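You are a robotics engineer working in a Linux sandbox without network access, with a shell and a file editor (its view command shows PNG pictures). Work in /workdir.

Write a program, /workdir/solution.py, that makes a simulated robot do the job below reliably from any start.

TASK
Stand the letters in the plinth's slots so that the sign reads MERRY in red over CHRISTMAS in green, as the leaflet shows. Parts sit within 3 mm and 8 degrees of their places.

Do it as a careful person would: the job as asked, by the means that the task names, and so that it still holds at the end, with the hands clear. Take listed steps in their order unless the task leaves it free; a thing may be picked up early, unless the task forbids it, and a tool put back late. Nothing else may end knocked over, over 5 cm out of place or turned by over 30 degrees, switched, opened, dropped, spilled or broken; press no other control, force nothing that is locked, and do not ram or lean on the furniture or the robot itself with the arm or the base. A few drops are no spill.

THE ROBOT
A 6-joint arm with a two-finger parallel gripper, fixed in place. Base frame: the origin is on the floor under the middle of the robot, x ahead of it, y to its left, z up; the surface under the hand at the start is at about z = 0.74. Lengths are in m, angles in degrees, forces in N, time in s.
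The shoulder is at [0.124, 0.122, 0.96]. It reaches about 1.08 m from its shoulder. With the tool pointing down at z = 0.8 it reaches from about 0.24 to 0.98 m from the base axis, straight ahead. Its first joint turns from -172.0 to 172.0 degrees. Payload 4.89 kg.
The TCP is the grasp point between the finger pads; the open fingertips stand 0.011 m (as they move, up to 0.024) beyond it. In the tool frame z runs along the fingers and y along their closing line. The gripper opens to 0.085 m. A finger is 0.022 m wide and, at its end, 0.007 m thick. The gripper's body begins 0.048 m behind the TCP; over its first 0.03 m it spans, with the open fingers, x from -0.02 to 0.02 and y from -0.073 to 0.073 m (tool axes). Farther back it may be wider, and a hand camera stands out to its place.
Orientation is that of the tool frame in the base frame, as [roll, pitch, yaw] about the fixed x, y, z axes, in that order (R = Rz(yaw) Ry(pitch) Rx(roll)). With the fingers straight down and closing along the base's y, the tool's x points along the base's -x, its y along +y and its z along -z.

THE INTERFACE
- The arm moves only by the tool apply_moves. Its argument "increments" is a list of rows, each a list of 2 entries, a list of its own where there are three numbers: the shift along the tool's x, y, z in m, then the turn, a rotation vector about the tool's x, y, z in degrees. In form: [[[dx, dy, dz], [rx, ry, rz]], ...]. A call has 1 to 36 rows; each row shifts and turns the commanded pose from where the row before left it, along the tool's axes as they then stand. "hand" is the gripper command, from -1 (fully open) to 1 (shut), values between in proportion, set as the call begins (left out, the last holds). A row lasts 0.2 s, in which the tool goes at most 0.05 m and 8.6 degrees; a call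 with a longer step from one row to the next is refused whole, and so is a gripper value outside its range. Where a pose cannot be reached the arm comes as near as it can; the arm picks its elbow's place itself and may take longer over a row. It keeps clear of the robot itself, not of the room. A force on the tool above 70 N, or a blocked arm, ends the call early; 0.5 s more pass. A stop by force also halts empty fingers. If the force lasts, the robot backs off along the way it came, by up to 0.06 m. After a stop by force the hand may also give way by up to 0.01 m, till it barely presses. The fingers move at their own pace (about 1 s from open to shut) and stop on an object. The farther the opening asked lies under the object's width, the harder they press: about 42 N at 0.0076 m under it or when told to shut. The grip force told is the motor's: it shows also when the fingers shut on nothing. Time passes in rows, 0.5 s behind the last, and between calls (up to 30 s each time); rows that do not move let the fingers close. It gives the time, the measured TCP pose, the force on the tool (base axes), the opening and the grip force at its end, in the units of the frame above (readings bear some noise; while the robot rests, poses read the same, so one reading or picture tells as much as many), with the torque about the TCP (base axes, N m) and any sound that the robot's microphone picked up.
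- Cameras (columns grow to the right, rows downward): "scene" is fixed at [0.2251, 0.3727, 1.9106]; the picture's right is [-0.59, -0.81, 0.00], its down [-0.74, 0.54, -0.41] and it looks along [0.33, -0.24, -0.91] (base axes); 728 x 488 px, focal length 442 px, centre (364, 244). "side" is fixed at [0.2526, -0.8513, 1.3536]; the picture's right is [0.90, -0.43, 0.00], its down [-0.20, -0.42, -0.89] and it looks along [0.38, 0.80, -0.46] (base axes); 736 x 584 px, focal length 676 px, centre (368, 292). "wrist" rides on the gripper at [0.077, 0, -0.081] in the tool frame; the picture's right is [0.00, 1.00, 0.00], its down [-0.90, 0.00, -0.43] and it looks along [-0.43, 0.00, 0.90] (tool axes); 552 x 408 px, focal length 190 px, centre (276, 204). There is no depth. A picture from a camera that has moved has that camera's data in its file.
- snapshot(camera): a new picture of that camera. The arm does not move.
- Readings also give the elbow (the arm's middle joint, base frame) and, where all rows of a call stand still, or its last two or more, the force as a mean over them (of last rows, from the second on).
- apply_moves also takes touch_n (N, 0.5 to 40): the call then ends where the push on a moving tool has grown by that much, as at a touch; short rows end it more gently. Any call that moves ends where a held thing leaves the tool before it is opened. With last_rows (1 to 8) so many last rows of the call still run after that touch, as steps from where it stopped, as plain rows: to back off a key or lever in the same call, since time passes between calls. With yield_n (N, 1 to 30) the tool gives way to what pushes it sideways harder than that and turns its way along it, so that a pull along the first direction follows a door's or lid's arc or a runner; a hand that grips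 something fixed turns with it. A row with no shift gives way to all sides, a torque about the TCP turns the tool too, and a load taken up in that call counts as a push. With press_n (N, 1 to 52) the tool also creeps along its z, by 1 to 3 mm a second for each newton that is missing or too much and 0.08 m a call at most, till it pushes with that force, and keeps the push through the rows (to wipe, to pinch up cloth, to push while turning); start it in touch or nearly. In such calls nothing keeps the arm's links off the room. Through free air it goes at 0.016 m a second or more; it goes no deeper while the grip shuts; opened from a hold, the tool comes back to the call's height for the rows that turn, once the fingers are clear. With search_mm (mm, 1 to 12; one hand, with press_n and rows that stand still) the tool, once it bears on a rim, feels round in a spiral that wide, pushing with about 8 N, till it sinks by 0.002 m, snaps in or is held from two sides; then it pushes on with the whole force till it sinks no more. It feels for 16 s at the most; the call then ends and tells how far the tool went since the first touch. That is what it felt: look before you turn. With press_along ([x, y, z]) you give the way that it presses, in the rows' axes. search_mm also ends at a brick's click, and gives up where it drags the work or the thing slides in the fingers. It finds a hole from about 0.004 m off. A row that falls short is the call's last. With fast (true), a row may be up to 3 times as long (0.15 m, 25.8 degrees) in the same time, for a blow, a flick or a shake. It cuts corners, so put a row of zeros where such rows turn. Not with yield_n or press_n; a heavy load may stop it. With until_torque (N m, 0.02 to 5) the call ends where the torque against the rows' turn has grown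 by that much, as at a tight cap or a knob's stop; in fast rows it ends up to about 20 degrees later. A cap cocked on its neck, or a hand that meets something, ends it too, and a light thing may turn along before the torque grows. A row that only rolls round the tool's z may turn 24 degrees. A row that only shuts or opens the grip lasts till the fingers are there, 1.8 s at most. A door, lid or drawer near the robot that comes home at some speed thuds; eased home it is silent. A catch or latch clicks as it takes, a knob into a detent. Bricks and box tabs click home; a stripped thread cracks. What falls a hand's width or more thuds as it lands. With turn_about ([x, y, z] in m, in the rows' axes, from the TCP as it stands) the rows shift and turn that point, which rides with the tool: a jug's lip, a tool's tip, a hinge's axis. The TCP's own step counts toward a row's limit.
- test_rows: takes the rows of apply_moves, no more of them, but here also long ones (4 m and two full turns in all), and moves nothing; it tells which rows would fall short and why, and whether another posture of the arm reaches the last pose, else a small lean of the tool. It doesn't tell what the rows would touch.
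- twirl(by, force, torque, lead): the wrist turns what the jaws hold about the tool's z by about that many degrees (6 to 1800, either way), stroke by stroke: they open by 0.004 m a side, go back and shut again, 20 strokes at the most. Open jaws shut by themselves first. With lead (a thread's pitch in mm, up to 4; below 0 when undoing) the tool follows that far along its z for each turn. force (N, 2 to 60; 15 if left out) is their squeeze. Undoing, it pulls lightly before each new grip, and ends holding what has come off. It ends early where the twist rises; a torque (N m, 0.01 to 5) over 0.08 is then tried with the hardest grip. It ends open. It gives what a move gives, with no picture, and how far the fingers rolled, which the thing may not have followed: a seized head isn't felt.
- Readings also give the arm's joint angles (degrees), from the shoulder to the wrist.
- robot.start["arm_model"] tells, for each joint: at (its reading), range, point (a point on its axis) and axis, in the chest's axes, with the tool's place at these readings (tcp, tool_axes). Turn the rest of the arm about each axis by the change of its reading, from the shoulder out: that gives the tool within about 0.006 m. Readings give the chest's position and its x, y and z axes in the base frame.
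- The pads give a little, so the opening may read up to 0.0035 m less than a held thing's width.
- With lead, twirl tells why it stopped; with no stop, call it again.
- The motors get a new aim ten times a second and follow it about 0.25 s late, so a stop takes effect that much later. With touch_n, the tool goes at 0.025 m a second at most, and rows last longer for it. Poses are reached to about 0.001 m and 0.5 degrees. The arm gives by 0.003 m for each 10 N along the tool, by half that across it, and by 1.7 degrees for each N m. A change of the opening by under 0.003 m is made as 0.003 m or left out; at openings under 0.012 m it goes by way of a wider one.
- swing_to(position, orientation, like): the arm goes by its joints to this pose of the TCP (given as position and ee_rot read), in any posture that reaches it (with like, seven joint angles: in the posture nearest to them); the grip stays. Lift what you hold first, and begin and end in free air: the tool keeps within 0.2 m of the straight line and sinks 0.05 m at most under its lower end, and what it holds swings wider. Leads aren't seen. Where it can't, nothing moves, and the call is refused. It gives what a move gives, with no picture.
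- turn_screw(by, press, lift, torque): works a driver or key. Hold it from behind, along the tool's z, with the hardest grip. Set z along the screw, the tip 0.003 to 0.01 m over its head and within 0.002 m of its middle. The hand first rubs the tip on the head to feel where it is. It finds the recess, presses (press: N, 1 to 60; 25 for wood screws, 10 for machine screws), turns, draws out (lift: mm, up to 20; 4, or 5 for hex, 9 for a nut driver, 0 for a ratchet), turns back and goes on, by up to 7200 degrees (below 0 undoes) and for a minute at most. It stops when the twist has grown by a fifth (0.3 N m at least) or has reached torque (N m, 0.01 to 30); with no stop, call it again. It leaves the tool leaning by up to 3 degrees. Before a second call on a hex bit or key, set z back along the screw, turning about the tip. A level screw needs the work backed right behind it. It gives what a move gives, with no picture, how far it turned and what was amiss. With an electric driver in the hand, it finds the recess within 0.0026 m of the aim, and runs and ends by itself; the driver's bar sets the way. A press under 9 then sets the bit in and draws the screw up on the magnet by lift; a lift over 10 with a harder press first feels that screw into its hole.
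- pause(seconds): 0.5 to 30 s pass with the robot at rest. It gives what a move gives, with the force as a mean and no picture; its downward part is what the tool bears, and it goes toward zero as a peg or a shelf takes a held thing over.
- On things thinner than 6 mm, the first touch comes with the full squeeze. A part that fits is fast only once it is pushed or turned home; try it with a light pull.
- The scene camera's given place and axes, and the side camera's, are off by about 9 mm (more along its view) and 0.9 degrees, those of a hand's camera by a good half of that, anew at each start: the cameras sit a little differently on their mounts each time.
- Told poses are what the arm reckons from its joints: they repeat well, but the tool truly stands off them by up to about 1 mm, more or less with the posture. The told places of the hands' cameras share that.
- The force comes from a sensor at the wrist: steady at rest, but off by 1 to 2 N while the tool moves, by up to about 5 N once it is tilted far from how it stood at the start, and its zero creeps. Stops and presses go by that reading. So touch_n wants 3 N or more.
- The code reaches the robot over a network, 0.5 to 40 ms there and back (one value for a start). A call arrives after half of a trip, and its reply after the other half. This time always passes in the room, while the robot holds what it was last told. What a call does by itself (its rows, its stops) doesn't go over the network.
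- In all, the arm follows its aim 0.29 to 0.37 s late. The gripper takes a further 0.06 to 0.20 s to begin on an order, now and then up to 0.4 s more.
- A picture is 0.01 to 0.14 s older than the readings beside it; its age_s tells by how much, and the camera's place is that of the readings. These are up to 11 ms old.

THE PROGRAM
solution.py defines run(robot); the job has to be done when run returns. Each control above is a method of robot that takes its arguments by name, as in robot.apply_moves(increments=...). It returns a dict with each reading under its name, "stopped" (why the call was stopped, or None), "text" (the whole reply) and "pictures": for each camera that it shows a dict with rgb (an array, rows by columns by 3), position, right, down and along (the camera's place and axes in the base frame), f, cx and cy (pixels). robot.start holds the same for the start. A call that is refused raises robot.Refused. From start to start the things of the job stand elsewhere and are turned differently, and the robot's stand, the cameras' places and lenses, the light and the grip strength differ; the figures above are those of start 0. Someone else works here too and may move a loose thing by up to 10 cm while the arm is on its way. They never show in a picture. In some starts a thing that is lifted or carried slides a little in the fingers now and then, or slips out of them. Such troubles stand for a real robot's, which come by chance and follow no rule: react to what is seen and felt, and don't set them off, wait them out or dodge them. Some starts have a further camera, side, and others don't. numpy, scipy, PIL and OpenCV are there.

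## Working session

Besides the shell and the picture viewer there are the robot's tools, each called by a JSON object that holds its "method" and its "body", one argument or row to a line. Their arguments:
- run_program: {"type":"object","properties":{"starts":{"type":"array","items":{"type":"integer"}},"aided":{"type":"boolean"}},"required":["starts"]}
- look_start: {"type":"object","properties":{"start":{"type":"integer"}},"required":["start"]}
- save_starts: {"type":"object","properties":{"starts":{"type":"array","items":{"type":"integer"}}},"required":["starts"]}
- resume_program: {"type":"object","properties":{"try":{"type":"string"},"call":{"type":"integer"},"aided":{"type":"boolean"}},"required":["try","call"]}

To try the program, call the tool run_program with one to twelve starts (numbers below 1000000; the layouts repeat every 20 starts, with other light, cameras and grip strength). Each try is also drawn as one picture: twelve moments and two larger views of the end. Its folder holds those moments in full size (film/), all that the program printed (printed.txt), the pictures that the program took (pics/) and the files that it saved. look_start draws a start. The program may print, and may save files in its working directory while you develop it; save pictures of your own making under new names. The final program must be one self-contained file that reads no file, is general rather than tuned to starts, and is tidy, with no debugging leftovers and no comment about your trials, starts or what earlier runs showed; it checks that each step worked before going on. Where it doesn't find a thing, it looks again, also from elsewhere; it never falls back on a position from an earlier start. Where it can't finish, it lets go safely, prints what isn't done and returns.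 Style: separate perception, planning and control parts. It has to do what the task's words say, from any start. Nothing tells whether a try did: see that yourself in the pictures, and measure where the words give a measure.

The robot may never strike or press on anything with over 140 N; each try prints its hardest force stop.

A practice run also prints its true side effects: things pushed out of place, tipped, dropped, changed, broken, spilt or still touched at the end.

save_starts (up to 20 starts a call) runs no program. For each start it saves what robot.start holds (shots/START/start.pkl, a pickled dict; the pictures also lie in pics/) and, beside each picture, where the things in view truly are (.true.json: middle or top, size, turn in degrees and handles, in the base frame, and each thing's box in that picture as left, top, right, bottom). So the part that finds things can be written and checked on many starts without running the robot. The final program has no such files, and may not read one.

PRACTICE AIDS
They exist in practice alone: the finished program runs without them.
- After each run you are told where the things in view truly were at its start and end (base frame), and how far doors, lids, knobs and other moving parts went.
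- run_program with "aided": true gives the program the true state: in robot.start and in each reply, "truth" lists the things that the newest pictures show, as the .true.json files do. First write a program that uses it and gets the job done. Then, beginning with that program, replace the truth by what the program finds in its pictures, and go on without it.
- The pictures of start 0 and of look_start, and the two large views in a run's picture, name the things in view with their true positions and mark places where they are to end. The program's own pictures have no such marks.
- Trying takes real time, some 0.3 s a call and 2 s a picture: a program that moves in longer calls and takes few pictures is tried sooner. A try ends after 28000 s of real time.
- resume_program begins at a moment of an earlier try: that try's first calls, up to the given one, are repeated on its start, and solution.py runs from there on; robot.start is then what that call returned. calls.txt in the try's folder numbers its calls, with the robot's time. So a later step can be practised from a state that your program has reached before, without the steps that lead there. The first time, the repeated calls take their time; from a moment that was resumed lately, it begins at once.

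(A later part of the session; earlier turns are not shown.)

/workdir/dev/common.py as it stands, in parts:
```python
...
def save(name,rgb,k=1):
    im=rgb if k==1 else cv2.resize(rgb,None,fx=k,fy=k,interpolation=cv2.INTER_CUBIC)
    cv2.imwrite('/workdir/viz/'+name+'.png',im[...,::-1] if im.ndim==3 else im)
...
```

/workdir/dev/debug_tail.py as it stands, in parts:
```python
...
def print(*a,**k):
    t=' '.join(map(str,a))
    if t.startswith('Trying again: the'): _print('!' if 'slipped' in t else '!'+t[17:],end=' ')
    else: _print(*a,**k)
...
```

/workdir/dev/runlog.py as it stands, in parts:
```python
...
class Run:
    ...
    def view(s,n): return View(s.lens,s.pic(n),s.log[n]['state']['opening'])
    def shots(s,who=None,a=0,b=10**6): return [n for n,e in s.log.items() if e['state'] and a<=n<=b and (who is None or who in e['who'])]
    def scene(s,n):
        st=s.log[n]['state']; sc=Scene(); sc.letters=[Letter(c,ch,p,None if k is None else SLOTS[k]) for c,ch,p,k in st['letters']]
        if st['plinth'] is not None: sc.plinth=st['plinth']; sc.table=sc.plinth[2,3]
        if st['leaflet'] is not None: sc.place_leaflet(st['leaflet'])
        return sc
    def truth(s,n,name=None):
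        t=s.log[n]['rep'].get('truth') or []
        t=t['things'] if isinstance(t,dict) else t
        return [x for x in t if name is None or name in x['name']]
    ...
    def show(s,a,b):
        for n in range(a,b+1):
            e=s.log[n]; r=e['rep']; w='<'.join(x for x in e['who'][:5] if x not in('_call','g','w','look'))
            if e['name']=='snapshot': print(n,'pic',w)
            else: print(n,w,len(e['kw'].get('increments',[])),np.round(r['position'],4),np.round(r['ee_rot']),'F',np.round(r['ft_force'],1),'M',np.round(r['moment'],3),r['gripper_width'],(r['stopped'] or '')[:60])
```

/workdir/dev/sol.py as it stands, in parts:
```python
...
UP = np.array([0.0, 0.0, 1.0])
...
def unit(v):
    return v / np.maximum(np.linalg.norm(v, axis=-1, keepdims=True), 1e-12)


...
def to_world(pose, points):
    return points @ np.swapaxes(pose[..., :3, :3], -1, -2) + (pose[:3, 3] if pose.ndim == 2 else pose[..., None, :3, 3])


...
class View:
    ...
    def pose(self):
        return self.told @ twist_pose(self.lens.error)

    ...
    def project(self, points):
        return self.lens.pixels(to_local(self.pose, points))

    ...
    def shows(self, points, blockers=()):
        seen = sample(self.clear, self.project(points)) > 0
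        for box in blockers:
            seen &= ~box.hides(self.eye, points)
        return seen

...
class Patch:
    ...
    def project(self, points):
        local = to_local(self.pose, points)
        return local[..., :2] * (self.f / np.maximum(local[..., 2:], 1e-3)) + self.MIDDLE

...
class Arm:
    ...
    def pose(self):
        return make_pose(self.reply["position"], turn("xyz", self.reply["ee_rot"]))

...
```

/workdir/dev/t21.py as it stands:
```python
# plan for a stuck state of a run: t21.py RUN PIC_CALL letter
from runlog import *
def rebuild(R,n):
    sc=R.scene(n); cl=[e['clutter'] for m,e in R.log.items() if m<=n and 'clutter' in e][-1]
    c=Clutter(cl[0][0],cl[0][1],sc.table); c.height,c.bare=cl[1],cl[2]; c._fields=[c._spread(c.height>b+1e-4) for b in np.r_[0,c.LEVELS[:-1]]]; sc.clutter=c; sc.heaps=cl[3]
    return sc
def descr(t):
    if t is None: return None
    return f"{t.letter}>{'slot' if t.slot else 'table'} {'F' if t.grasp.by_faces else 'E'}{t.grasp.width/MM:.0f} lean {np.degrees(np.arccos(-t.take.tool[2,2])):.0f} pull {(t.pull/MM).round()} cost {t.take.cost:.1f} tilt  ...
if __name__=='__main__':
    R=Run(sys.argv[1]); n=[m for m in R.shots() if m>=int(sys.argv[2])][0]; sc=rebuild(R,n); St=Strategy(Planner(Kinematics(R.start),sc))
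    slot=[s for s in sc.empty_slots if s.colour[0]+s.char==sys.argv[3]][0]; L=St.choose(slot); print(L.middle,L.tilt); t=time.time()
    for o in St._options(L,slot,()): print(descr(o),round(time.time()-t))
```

{"method": "run_program", "body": {
  "starts": [21,22,23,25,27,28],
  "aided": true
}}

```text
start 21: the program ran to its end; ended at 2341 s after 1271 calls; force stops 0; side effects: none; picture: runs/013_start21/film.png
truly, at the start (base frame, m): red letter m middle [0.73, 0.317, 0.776], turned 53.0 degrees; red letter e middle [0.584, -0.134, 0.782], turned -90.0 degrees; red letter r middle [0.461, -0.053, 0.776], turned -33.0 degrees; red letter r middle [0.87, -0.262, 0.776], turned -97.0 degrees; red letter y middle [0.585, -0.081, 0.776], turned -174.0 degrees; green letter c middle [0.785, 0.617, 0.776], turned -165.0 degrees; green letter h middle [0.585, 0.63, 0.751], turned -5.0 degrees; green letter r middle [0.819, -0.108, 0.776], turned -92.0 degrees; green letter i middle [0.466, -0.2, 0.776], turned -101.0 degrees; green letter s middle [0.438, 0.512, 0.776], turned -158.0 degrees; green letter t middle [0.794, 0.436, 0.776], turned -142.0 degrees; green letter m middle [0.481, 0.16, 0.776], turned 123.0 degrees; green letter a middle [0.864, -0.116, 0.776], turned -38.0 degrees; green letter s middle [0.464, 0.274, 0.776], turned 106.0 degrees; green letter n middle [0.524, 0.454, 0.782], turned -90.0 degrees
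truly, at the end (base frame, m): red letter m middle [0.674, 0.252, 0.844], turned 90.0 degrees; red letter e middle [0.674, 0.206, 0.844], turned -90.0 degrees; red letter r middle [0.674, 0.114, 0.844], turned -90.0 degrees; red letter r middle [0.674, 0.16, 0.844], turned -90.0 degrees; red letter y middle [0.674, 0.068, 0.844], turned -90.0 degrees; green letter c middle [0.598, 0.344, 0.788], turned -91.0 degrees; green letter h middle [0.598, 0.298, 0.788], turned -90.0 degrees; green letter r middle [0.598, 0.252, 0.788], turned -90.0 degrees; green letter i middle [0.598, 0.206, 0.788], turned -90.0 degrees; green letter s middle [0.598, -0.024, 0.788], turned -90.0 degrees; green letter t middle [0.598, 0.114, 0.788], turned 90.0 degrees; green letter m middle [0.598, 0.068, 0.788], turned 90.0 degrees; green letter a middle [0.598, 0.022, 0.788], turned 90.0 degrees; green letter s middle [0.598, 0.16, 0.788], turned -90.0 degrees; stepped sign plinth middle [0.634, 0.16, 0.781], turned -90.0 degrees; red letter o middle [0.704, -0.134, 0.782], turned -90.0 degrees
t E30/45; 202 rE F0 DROP11/71; ! 238 rE>t E30/45; 255 rE F0; 274 rR F0; 294 rR F0; 313 rY F0; 332 gC F15; 351 gH>t E32/24; 370 gH F0 DROP60/64; ! 407 gH F2; 427 gR F0; 446 gI F0 DROP25/47; ! Trying again: no way was found to take the green I.

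  [511] STOP _take in row 11: the force on the tool changed by as much as was ask
507 gI>t E8/30; ! green I could not be picked up. Trying again: no way was found to take the green I.

  [565] STOP _take in row 11: the force on the tool changed by as much as was ask
561 gI>t E8/30; ! green I could not be picked up. 
  [595] STOP _take in row 11: the force on the tool changed by as much as was ask
591 gI>t E8/15; ! green I could not be picked up. 
  [625] STOP _take in row 11: the force on the tool changed by as much as was ask
621 gI>t E8/15; ! green I could not be picked up. 
  [655] STOP _take in row 12: the force on the tool changed by as much as was ask
651 gI>t E8/45; ! green I could not be picked up. 
  [685] STOP _take in row 11: the force on the tool changed by as much as was ask
681 gI>t E8/15; ! green I could not be picked up. 
  [715] STOP _take in row 11: the force on the tool changed by as much as was ask
711 gI>t E8/0; ! green I could not be picked up. Trying again: no way was found to take the green I.

  [769] STOP _take in row 11: the force on the tool changed by as much as was ask
765 gI>t E8/0; ! green I could not be picked up. 
  [799] STOP _take in row 11: the force on the tool changed by as much as was ask
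795 gI>t E8/45; ! green I could not be picked up. 
  [829] STOP _take in row 11: the force on the tool changed by as much as was ask
825 gI>t E8/0; ! green I could not be picked up. 855 gS F0; 874 gT F0 DROP36/61; ! 910 gT>t E73/1; 927 gT F47; 946 gM F0; 965 gA F0 DROP39/41; ! 1007 gA>t E40/45; 1024 gA F0; 1043 gS F0;   check: empty ['green I']

  [1088] STOP _take in row 12: the force on the tool changed by as much as was ask
1084 gI>t E8/45; ! green I could not be picked up. 
  [1118] STOP _take in row 12: the force on the tool changed by as much as was ask
1114 gI>t E8/45; ! green I could not be picked up. 
  [1148] STOP _take in row 11: the force on the tool changed by as much as was ask
1144 gI>t E8/30; ! green I could not be picked up. Trying again: no way was found to take the green I.

  [1202] STOP _take in row 13: the force on the tool changed by as much as was ask
1198 gI>t E8/45; 1215 gI>t E8/45 d0.2,-0.0,2.1; 1232 gI F0; The sign reads MERRY CHRISTMAS.
calls 1271 cpu 146 t 2341.4

start 22: the program ran to its end; ended at 1768 s after 881 calls; force stops 0; side effects: none; picture: runs/013_start22/film.png
truly, at the start (base frame, m): red letter m middle [0.543, 0.521, 0.776], turned -108.0 degrees; red letter e middle [0.408, -0.369, 0.776], turned -87.0 degrees; red letter r middle [0.487, -0.06, 0.776], turned 67.0 degrees; red letter r middle [0.772, -0.203, 0.776], turned 179.0 degrees; red letter y middle [0.884, -0.273, 0.776], turned 129.0 degrees; green letter c middle [0.764, 0.473, 0.776], turned 0.0 degrees; green letter h middle [0.769, 0.559, 0.776], turned 103.0 degrees; green letter r middle [0.804, -0.362, 0.776], turned 173.0 degrees; green letter i middle [0.554, -0.185, 0.776], turned 162.0 degrees; green letter s middle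 [0.483, 0.276, 0.776], turned -153.0 degrees; green letter t middle [0.424, 0.4, 0.776], turned -143.0 degrees; green letter m middle [0.49, 0.144, 0.776], turned -92.0 degrees; green letter a middle [0.753, -0.063, 0.776], turned -58.0 degrees; green letter s middle [0.877, 0.396, 0.776], turned 42.0 degrees; green letter n middle [0.524, 0.354, 0.782], turned -90.0 degrees; pale letter holder middle [0.614, 0.39, 0.75], turned -90.0 degrees
truly, at the end (base frame, m): red letter m middle [0.674, 0.153, 0.844], turned -90.0 degrees; red letter e middle [0.674, 0.106, 0.844], turned -90.0 degrees; red letter r middle [0.674, 0.014, 0.844], turned -90.0 degrees; red letter r middle [0.674, 0.06, 0.844], turned -90.0 degrees; red letter y middle [0.674, -0.031, 0.844], turned 90.0 degrees; green letter c middle [0.598, 0.244, 0.788], turned -90.0 degrees; green letter h middle [0.598, 0.198, 0.788], turned 90.0 degrees; green letter r middle [0.598, 0.152, 0.788], turned -90.0 degrees; green letter i middle [0.598, 0.106, 0.788], turned 90.0 degrees; green letter s middle [0.598, -0.124, 0.788], turned -90.0 degrees; green letter t middle [0.598, 0.014, 0.788], turned 90.0 degrees; green letter m middle [0.598, -0.032, 0.788], turned 90.0 degrees; green letter a middle [0.598, -0.078, 0.788], turned -90.0 degrees; green letter s middle [0.598, 0.06, 0.788], turned -90.0 degrees; stepped sign plinth middle [0.634, 0.06, 0.781], turned -90.0 degrees; green letter n middle [0.524, 0.354, 0.782], turned -90.0 degrees
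77 rM F0 DROP4/61; ! 114 rM>t E38/45; 131 rM F0; 150 rE F0 DROP31/57; ! 187 rE F50; 206 rR F0 d-0.0,2.4,1.0; 227 rR F0 DROP55/62; ! 263 rR F0 DROP7/10; !   [295] review: missing ['rR']
363 rR>t E31/45; 380 rR F0; 399 rY F0; 418 gC F0 DROP29/34; ! 454 gC>t E40/42 d0.6,-0.0,2.1; 472 gC>t E40/45; 490 gC F0; 510 gH F0 DROP40/48; ! 546 gR F0; 565 gI F0 DROP30/39; ! 601 gI F0; 620 gS F0; 640 gT F0 DROP25/59; ! 676 gT>t E40/45; 693 gT F0; 712 gM>t E38/30; 729 gM F0 DROP19/43; ! 765 gM F46; 785 gA F0; 805 gS>t E73/0 d0.3,-0.3,2.2; 822 gS>t E40/45; 840 gS F0; The sign reads MERRY CHRISTMAS.
calls 881 cpu 97 t 1768.3

start 23: the program ran to its end; ended at 1741 s after 866 calls; force stops 0; side effects: none; picture: runs/013_start23/film.png
truly, at the start (base frame, m): red letter m middle [0.946, 0.418, 0.776], turned 145.0 degrees; red letter e middle [0.895, -0.135, 0.776], turned -175.0 degrees; red letter r middle [0.626, 0.088, 0.776], turned -66.0 degrees; red letter r middle [0.874, -0.18, 0.776], turned 121.0 degrees; red letter y middle [0.54, -0.221, 0.776], turned 110.0 degrees; green letter c middle [0.573, 0.253, 0.776], turned 165.0 degrees; green letter h middle [0.546, 0.339, 0.776], turned -12.0 degrees; green letter r middle [0.804, -0.206, 0.782], turned -90.0 degrees; green letter i middle [0.532, -0.171, 0.776], turned 4.0 degrees; green letter s middle [0.609, 0.153, 0.776], turned 46.0 degrees; green letter t middle [0.61, 0.369, 0.776], turned -76.0 degrees; green letter m middle [0.555, 0.377, 0.776], turned 164.0 degrees; green letter a middle [0.956, -0.183, 0.776], turned -101.0 degrees; green letter s middle [0.668, 0.604, 0.776], turned -147.0 degrees; dark letter holder middle [0.714, -0.17, 0.75], turned -90.0 degrees; red letter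 o middle [0.804, -0.134, 0.782], turned -90.0 degrees
truly, at the end (base frame, m): red letter m middle [0.774, 0.252, 0.844], turned -90.0 degrees; red letter e middle [0.774, 0.206, 0.844], turned -90.0 degrees; red letter r middle [0.774, 0.114, 0.844], turned -90.0 degrees; red letter r middle [0.774, 0.16, 0.844], turned -90.0 degrees; red letter y middle [0.774, 0.068, 0.844], turned -90.0 degrees; green letter c middle [0.698, 0.344, 0.788], turned -90.0 degrees; green letter h middle [0.698, 0.298, 0.788], turned 90.0 degrees; green letter r middle [0.698, 0.252, 0.788], turned -90.0 degrees; green letter i middle [0.698, 0.206, 0.788], turned 90.0 degrees; green letter s middle [0.698, -0.024, 0.788], turned -90.0 degrees; green letter t middle [0.698, 0.114, 0.788], turned -90.0 degrees; green letter m middle [0.698, 0.068, 0.788], turned -90.0 degrees; green letter a middle [0.698, 0.022, 0.788], turned -90.0 degrees; green letter s middle [0.698, 0.16, 0.788], turned -90.0 degrees; stepped sign plinth middle [0.734, 0.16, 0.781], turned -90.0 degrees; red letter o middle [0.804, -0.134, 0.782], turned -90.0 degrees
77 rM F45 DROP101/108; ! 114 rM>t E38/30; 131 rM F0; 151 rE F0; 170 rR F0; 190 rR F0 DROP24/30; ! 226 rR>t E73/28 d0.1,0.6,3.5; 243 rR>t E31/45; 261 rR F0 DROP54/56; ! 297 rR>t E31/25; 314 rR F0; 334 rY F0; 353 gC F0; 372 gH F0 DROP12/37; ! 408 gH>t E32/45; 425 gH F0; 444 gR F0 DROP50/69; ! 480 gR>t E73/15; 497 gR>t E31/45; 514 gR F0 DROP28/35; ! 550 gR F0 DROP11/17; ! 586 gR>t E31/45; 604 gR F0 DROP3/35; ! 640 gR>t E31/45; 657 gR F0 DROP24/35; ! 693 gR F0; 712 gI F0; 731 gS F0; 750 gT F0; 769 gM F0; 788 gA>t E40/15 d0.1,-0.1,3.0; 805 gA F0; 825 gS F0; The sign reads MERRY CHRISTMAS.
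calls 866 cpu 96 t 1741.0

start 25: the program ran to its end; ended at 3799 s after 2084 calls; force stops 0; side effects: none; picture: runs/013_start25/film.png
truly, at the start (base frame, m): red letter m middle [0.518, 0.691, 0.776], turned -23.0 degrees; red letter e middle [0.48, -0.11, 0.776], turned 15.0 degrees; red letter r middle [0.531, 0.161, 0.776], turned -108.0 degrees; red letter r middle [0.952, -0.071, 0.776], turned 160.0 degrees; red letter y middle [0.853, -0.038, 0.776], turned 38.0 degrees; green letter c middle [0.824, 0.75, 0.776], turned 41.0 degrees; green letter h middle [0.49, 0.418, 0.776], turned -143.0 degrees; green letter r middle [0.78, 0.078, 0.776], turned 52.0 degrees; green letter i middle [0.577, -0.108, 0.782], turned -88.0 degrees; green letter s middle [0.548, 0.382, 0.776], turned -120.0 degrees; green letter t middle [0.488, 0.286, 0.776], turned 78.0 degrees; green letter m middle [0.781, 0.433, 0.776], turned -120.0 degrees; green letter a middle [0.896, -0.142, 0.776], turned -81.0 degrees; green letter s middle [0.883, 0.523, 0.776], turned 37.0 degrees
truly, at the end (base frame, m): red letter m middle [0.724, 0.352, 0.844], turned -90.0 degrees; red letter e middle [0.724, 0.306, 0.844], turned -90.0 degrees; red letter r middle [0.724, 0.214, 0.844], turned -90.0 degrees; red letter r middle [0.805, 0.233, 0.746], turned -7.0 degrees; red letter y middle [0.724, 0.168, 0.844], turned 90.0 degrees; green letter c middle [0.648, 0.444, 0.788], turned -90.0 degrees; green letter h middle [0.648, 0.398, 0.788], turned -90.0 degrees; green letter r middle [0.648, 0.352, 0.788], turned -90.0 degrees; green letter i middle [0.648, 0.306, 0.788], turned -90.0 degrees; green letter s middle [0.648, 0.26, 0.788],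 turned -90.0 degrees; green letter t middle [0.648, 0.214, 0.788], turned -90.0 degrees; green letter m middle [0.648, 0.168, 0.788], turned 90.0 degrees; green letter a middle [0.648, 0.122, 0.788], turned -90.0 degrees; green letter s middle [0.648, 0.076, 0.788], turned -90.0 degrees; stepped sign plinth middle [0.684, 0.26, 0.781], turned -90.0 degrees; dark letter holder middle [0.666, -0.068, 0.75], turned -88.0 degrees
 ! 387 gC>t E40/30; 404 gC>t E40/45; 421 gC F0 d0.8,-0.3,3.1; 447 gH F0; 466 gR F0 DROP64/84; ! 504 gR F15; 523 gI F0; 542 gS F0; 561 gT>t E40/45; 579 gT F0 DROP11/40; ! 615 gT F47; ! arm was stopped on its way. 642 gT F47; ! arm was stopped on its way. 669 gT F47; ! arm was stopped on its way. 696 gT F47; ! arm was stopped on its way. 723 gT F47; ! arm was stopped on its way. 750 gT F47; ! arm was stopped on its way. 777 gT F47; ! arm was stopped on its way. 804 gT F47; ! arm was stopped on its way. 831 gT F47; ! arm was stopped on its way. 858 gT F47; ! arm was stopped on its way. 885 gT F47; ! arm was stopped on its way. 912 gT F47; ! arm was stopped on its way. 939 gM F0 DROP51/82; ! 976 gM>t E38/45; 993 gM F0; ! 1026 gM F46 DROP2/55; ! 1062 gM F46; ! 1095 gM>t E73/0; 1112 gM>t E38/45; 1129 gM F0; 1148 gA F0 DROP20/50; ! 1184 gA>t E40/0; 1201 gA>t E40/45; 1218 gA F0 DROP56/72; ! 1255 gA>t E40/45; 1272 gA F0; 1292 gS>t F30; 1309 gS F0;   check: empty ['red R', 'green T']
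Trying again: no way was found to take the red R.
Trying again: no way was found to take the red R.
Trying again: no way was found to take the red R.
Trying again: no way was found to take the red R.
Trying again: no way was found to take the red R.
Trying again: no way was found to take the red R.
Trying again: no way was found to take the red R.
Trying again: no way was found to take the red R.
Trying again: no way was found to take the red R.
Trying again: no way was found to take the red R.
Trying again: no way was found to take the red R.
Trying again: no way was found to take the red R.
Trying again: no way was found to take the red R.
Trying again: no way was found to take the red R.
1686 gT F47;   check: empty ['red R']
Trying again: no way was found to take the red R.
Trying again: no way was found to take the red R.
Trying again: no way was found to take the red R.
Trying again: no way was found to take the red R.
Trying again: no way was found to take the red R.
Trying again: no way was found to take the red R.
Trying again: no way was found to take the red R.
Trying again: no way was found to take the red R.
Trying again: no way was found to take the red R.
Trying again: no way was found to take the red R.
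Trying again: no way was found to take the red R.
Trying again: no way was found to take the red R.
Trying again: no way was found to take the red R.
Trying again: no way was found to take the red R.
  check: empty ['red R']
Not in place: red R
calls 2084 cpu 278 t 3799.4

start 27: the program ran to its end; ended at 1545 s after 774 calls; force stops 1, the hardest at 70 N; side effects: none; picture: runs/013_start27/film.png
truly, at the start (base frame, m): red letter m middle [0.903, 0.387, 0.776], turned 158.0 degrees; red letter e middle [0.928, -0.369, 0.776], turned -26.0 degrees; red letter r middle [0.488, -0.205, 0.776], turned 112.0 degrees; red letter r middle [0.887, -0.207, 0.776], turned 112.0 degrees; red letter y middle [0.818, -0.198, 0.776], turned 178.0 degrees; green letter c middle [0.874, 0.487, 0.776], turned 32.0 degrees; green letter h middle [0.569, 0.108, 0.776], turned 85.0 degrees; green letter r middle [0.827, -0.266, 0.776], turned -154.0 degrees; green letter i middle [0.484, -0.319, 0.776], turned -2.0 degrees; green letter s middle [0.499, 0.348, 0.776], turned -110.0 degrees; green letter t middle [0.433, 0.255, 0.776], turned -114.0 degrees; green letter m middle [0.797, 0.081, 0.776], turned 102.0 degrees; green letter a middle [0.87, -0.325, 0.776], turned 89.0 degrees; green letter s middle [0.513, 0.452, 0.776], turned 161.0 degrees; stepped sign plinth middle [0.684, 0.06, 0.781], turned -90.0 degrees; red letter o middle [0.754, -0.234, 0.782], turned -90.0 degrees
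truly, at the end (base frame, m): red letter m middle [0.724, 0.152, 0.844], turned -90.0 degrees; red letter e middle [0.724, 0.106, 0.844], turned -90.0 degrees; red letter r middle [0.724, 0.06, 0.844], turned -90.0 degrees; red letter r middle [0.724, 0.014, 0.844], turned -90.0 degrees; red letter y middle [0.724, -0.032, 0.844], turned 91.0 degrees; green letter c middle [0.648, 0.244, 0.788], turned -90.0 degrees; green letter h middle [0.648, 0.198, 0.788], turned -90.0 degrees; green letter r middle [0.648, 0.153, 0.788], turned -90.0 degrees; green letter i middle [0.648, 0.106, 0.788], turned 90.0 degrees; green letter s middle [0.648, -0.124, 0.788], turned -90.0 degrees; green letter t middle [0.648, 0.014, 0.788], turned 90.0 degrees; green letter m middle [0.648, -0.032, 0.788], turned 90.0 degrees; green letter a middle [0.648, -0.078, 0.788], turned -90.0 degrees; green letter s middle [0.648, 0.06, 0.788], turned -90.0 degrees; stepped sign plinth middle [0.684, 0.06, 0.781], turned -90.0 degrees; green letter n middle [0.591, 0.339, 0.782], turned -90.0 degrees

  [86] STOP _hv2 in row 3: the force on the tool passed its limit at 70 N (the 
77 rM F15 DROP34/39; ! 113 rM F0; 132 rE F15 DROP0/57; ! 168 rE F15; 187 rR F0 DROP1/54; ! 223 rR F0; 243 rR>t E40/30 d-0.2,0.6,2.2; 261 rR>t E31/45; 278 rR F0; 298 rY F0 DROP18/80; ! 334 rY F0 DROP11/28; ! 370 rY>t E40/0; 387 rY>t E40/45; 404 rY F0 DROP51/72; ! 441 rY F0 DROP13/91; ! 477 rY>t E40/46; 494 rY F0; 513 gC F15; 532 gH F0; 551 gR F0 DROP49/70; ! 587 gR>t E40/45; 604 gR F0; 623 gI F0; 642 gS F0 DROP56/58; ! 678 gT F0; 697 gM F15; 716 gA F0; 735 gS F0; The sign reads MERRY CHRISTMAS.
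calls 774 cpu 93 t 1545.0

start 28: the program ran to its end; ended at 3262 s after 1809 calls; force stops 0; side effects: none; picture: runs/013_start28/film.png
truly, at the start (base frame, m): red letter m middle [0.584, 0.551, 0.776], turned 76.0 degrees; red letter e middle [0.584, -0.184, 0.782], turned -90.0 degrees; red letter r middle [0.491, -0.054, 0.776], turned -147.0 degrees; red letter r middle [0.584, -0.256, 0.782], turned -90.0 degrees; red letter y middle [0.808, -0.157, 0.776], turned 178.0 degrees; green letter c middle [0.523, 0.593, 0.776], turned -105.0 degrees; green letter h middle [0.48, 0.535, 0.776], turned 16.0 degrees; green letter r middle [0.82, -0.299, 0.776], turned 158.0 degrees; green letter i middle [0.441, -0.236, 0.776], turned -131.0 degrees; green letter s middle [0.409, 0.281, 0.776], turned 171.0 degrees; green letter t middle [0.526, 0.258, 0.776], turned 110.0 degrees; green letter m middle [0.826, 0.46, 0.776], turned -49.0 degrees; green letter a middle [0.644, -0.184, 0.782], turned -90.0 degrees; green letter s middle [0.845, 0.402, 0.776], turned 87.0 degrees; stepped sign plinth middle [0.634, 0.11, 0.781], turned -90.0 degrees; green letter n middle [0.524, 0.404, 0.782], turned -90.0 degrees
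truly, at the end (base frame, m): red letter m middle [0.674, 0.202, 0.844], turned -90.0 degrees; red letter e middle [0.674, 0.156, 0.844], turned -90.0 degrees; red letter r middle [0.674, 0.11, 0.844], turned -90.0 degrees; red letter r middle [0.674, 0.065, 0.844], turned -90.0 degrees; red letter y middle [0.674, 0.019, 0.844], turned -90.0 degrees; green letter c middle [0.54, 0.225, 0.746], turned 140.0 degrees; green letter h middle [0.598, 0.248, 0.788], turned -90.0 degrees; green letter r middle [0.598, 0.202, 0.788], turned -90.0 degrees; green letter i middle [0.598, 0.157, 0.788], turned 90.0 degrees; green letter s middle [0.598, -0.073, 0.788], turned -90.0 degrees; green letter t middle [0.598, 0.065, 0.788], turned 90.0 degrees; green letter m middle [0.598, 0.019, 0.788], turned 90.0 degrees; green letter a middle [0.598, -0.027, 0.788], turned 90.0 degrees; green letter s middle [0.598, 0.111, 0.788], turned -90.0 degrees; stepped sign plinth middle [0.634, 0.11, 0.781], turned -90.0 degrees; green letter n middle [0.524, 0.404, 0.782], turned -90.0 degrees
51 d0.4,0.5,-1.9; 349 rY F0; 368 gC F0 DROP37/43; ! Trying again: no way was found to take the green C.
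Trying again: no way was found to take the green C.
Trying again: no way was found to take the green C.
Trying again: no way was found to take the green C.
Trying again: no way was found to take the green C.
Trying again: no way was found to take the green C.
Trying again: no way was found to take the green C.
Trying again: no way was found to take the green C.
Trying again: no way was found to take the green C.
Trying again: no way was found to take the green C.
Trying again: no way was found to take the green C.
Trying again: no way was found to take the green C.
Trying again: no way was found to take the green C.
716 gH F0 DROP42/46; ! 752 gR F0 DROP67/75; ! 788 gI F0; 807 gS F0 DROP23/49; ! 843 gS F0; 862 gT>t E73/0; 880 gT>t E35/45; 897 gT F0; 917 gM F0; 936 gA F0; 955 gS>t E40/45; 972 gS F0;   check: empty ['green C']
Trying again: no way was found to take the green C.
Trying again: no way was found to take the green C.
Trying again: no way was found to take the green C.
Trying again: no way was found to take the green C.
Trying again: no way was found to take the green C.
Trying again: no way was found to take the green C.
Trying again: no way was found to take the green C.
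Trying again: no way was found to take the green C.
Trying again: no way was found to take the green C.
Trying again: no way was found to take the green C.
Trying again: no way was found to take the green C.
Trying again: no way was found to take the green C.
Trying again: no way was found to take the green C.
Trying again: no way was found to take the green C.
  check: empty ['green C']
Trying again: no way was found to take the green C.
Trying again: no way was found to take the green C.
Trying again: no way was found to take the green C.
Trying again: no way was found to take the green C.
Trying again: no way was found to take the green C.
Trying again: no way was found to take the green C.
Trying again: no way was found to take the green C.
Trying again: no way was found to take the green C.
Trying again: no way was found to take the green C.
Trying again: no way was found to take the green C.
Trying again: no way was found to take the green C.
Trying again: no way was found to take the green C.
Trying again: no way was found to take the green C.
Trying again: no way was found to take the green C.
  check: empty ['green C']
Not in place: green C
calls 1809 cpu 209 t 3262.3
```

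```bash
cd /workdir/dev; export OMP_NUM_THREADS=1 OPENBLAS_NUM_THREADS=1; cat > t22.py <<'EOF'
from t21 import *
def crop(R,ns,name,nm):
    t=[x for n in ns for x in R.truth(n,name) if x['tilt']>3 or x['centre'][2]<0.78]; t=t[-1]; c=np.array(t['centre']); print(nm,t)
    V=[R.view(n) for n in ns]; sc=R.scene(ns[-1]+0); out=[]
    rays=np.array([v.eye-c for v in V]); ok=[v.shows(c[None]+0.01*UP,sc.blockers)[0] for v in V]
    order=sorted([i for i in range(len(V)) if ok[i]],key=lambda i:np.linalg.norm(rays[i])-0.2*unit(rays[i])[2])[:3]
    for i in order:
        u=V[i].project(c[None])[0]; out.append(cv2.resize(cv2.getRectSubPix(V[i].rgb,(130,110),tuple(map(float,u))),None,fx=3,fy=3,interpolation=cv2.INTER_CUBIC))
    return np.hstack(out+[out[0]*0]*(3-len(out)))
if __name__=='__main__':
  rows=[]
  for run,a,b,name in (('013_start21',456,506,'green letter i'),('013_start25',1400,1440,'red letter r'),('013_start28',400,440,'green letter c')):
    R=Run(run); ns=R.shots(None,a,b); rows.append(crop(R,ns,name,run)); sc=R.scene(R.shots(None,b)[0])
    for L in sc.letters:
        if f'{L.colour} letter {L.char.lower()}'==name and not L.slot: print('  believed',to_world(L.pose,np.array([0,0,0.0365])),L.tilt,L.pose[:3,:3].round(2).tolist())
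  save('a',np.vstack(rows))
  R=Run('013_start21'); R.show(510,512); R=Run('013_start25'); R.show(616,623)
EOF
python t22.py
```

```text
013_start21 {'name': 'green letter i', 'centre': [0.554, -0.018, 0.746], 'size': [0.04, 0.013, 0.073], 'yaw': -158.0, 'tilt': 90, 'foot_top_z': [0.74, 0.753]}
  believed [ 0.5544 -0.0174  0.7475] 90.0003034965394 [[-0.92, -0.0, 0.38], [-0.38, -0.0, -0.92], [0.0, -1.0, -0.0]]
013_start25 {'name': 'red letter r', 'centre': [0.805, 0.233, 0.746], 'size': [0.04, 0.013, 0.073], 'yaw': -7.0, 'tilt': 90, 'foot_top_z': [0.74, 0.753]}
  believed [0.8036 0.2327 0.7485] 90.00013641213933 [[0.99, -0.0, 0.13], [-0.13, -0.0, 0.99], [-0.0, -1.0, -0.0]]
013_start28 {'name': 'green letter c', 'centre': [0.54, 0.225, 0.746], 'size': [0.04, 0.013, 0.073], 'yaw': 140.0, 'tilt': 90, 'foot_top_z': [0.74, 0.753]}
  believed [0.5391 0.2253 0.7475] 90.00000040477714 [[-0.76, 0.0, -0.65], [0.65, -0.0, -0.76], [-0.0, -1.0, -0.0]]
510 pic _take<carry_out<_advance
511 follow<_take<carry_out 12 [ 0.5491 -0.0063  0.779 ] [-180.  -30.  -67.] F [-1.6 -0.2 -0.1] M [-0.02  0.03 -0.02] 0.0149 stopped in row 11: the force on the tool changed by as much 
512 follow<_take<carry_out 9 [0.5425 0.0132 0.8558] [-180.  -30.  -67.] F [-0.5 -0.5 -1.6] M [-0.05 -0.05  0.  ] 0.0149 
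616 set_opening<prepare<_take<carry_out 2 [0.2268 0.237  0.8655] [180.  45. -60.] F [ 2.1 -0.4 -3.5] M [0.37 0.35 0.16] 0.03 
617 follow<go<_take<carry_out 18 [0.2354 0.2551 0.8612] [-163.   15.  -42.] F [ 0.8  0.2 -2.5] M [0.14 0.09 0.05] 0.03 
618 set_opening<prepare<_visit<_views_of 2 [0.2354 0.2551 0.8612] [-163.   15.  -42.] F [ 0.9  0.2 -2.4] M [0.12 0.09 0.05] 0.0 
619 follow<go<_visit<_views_of 8 [0.36   0.1488 0.9513] [180.  25. -90.] F [ 0.9  0.1 -2.8] M [0.14 0.12 0.05] 0.0 
620 pic _visit<_views_of<search<_advance
621 follow<go<_visit<_views_of 10 [0.3599 0.0419 0.9509] [-180.   25. -135.] F [ 0.   1.4 -1.8] M [-0.08 -0.08 -0.07] 0.0 
622 pic _visit<_views_of<search<_advance
623 follow<go<_visit<_views_of 17 [0.4085 0.1486 0.9503] [180.  25. -45.] F [ 2.1 -0.4 -2.5] M [0.16 0.33 0.07] 0.0 
```

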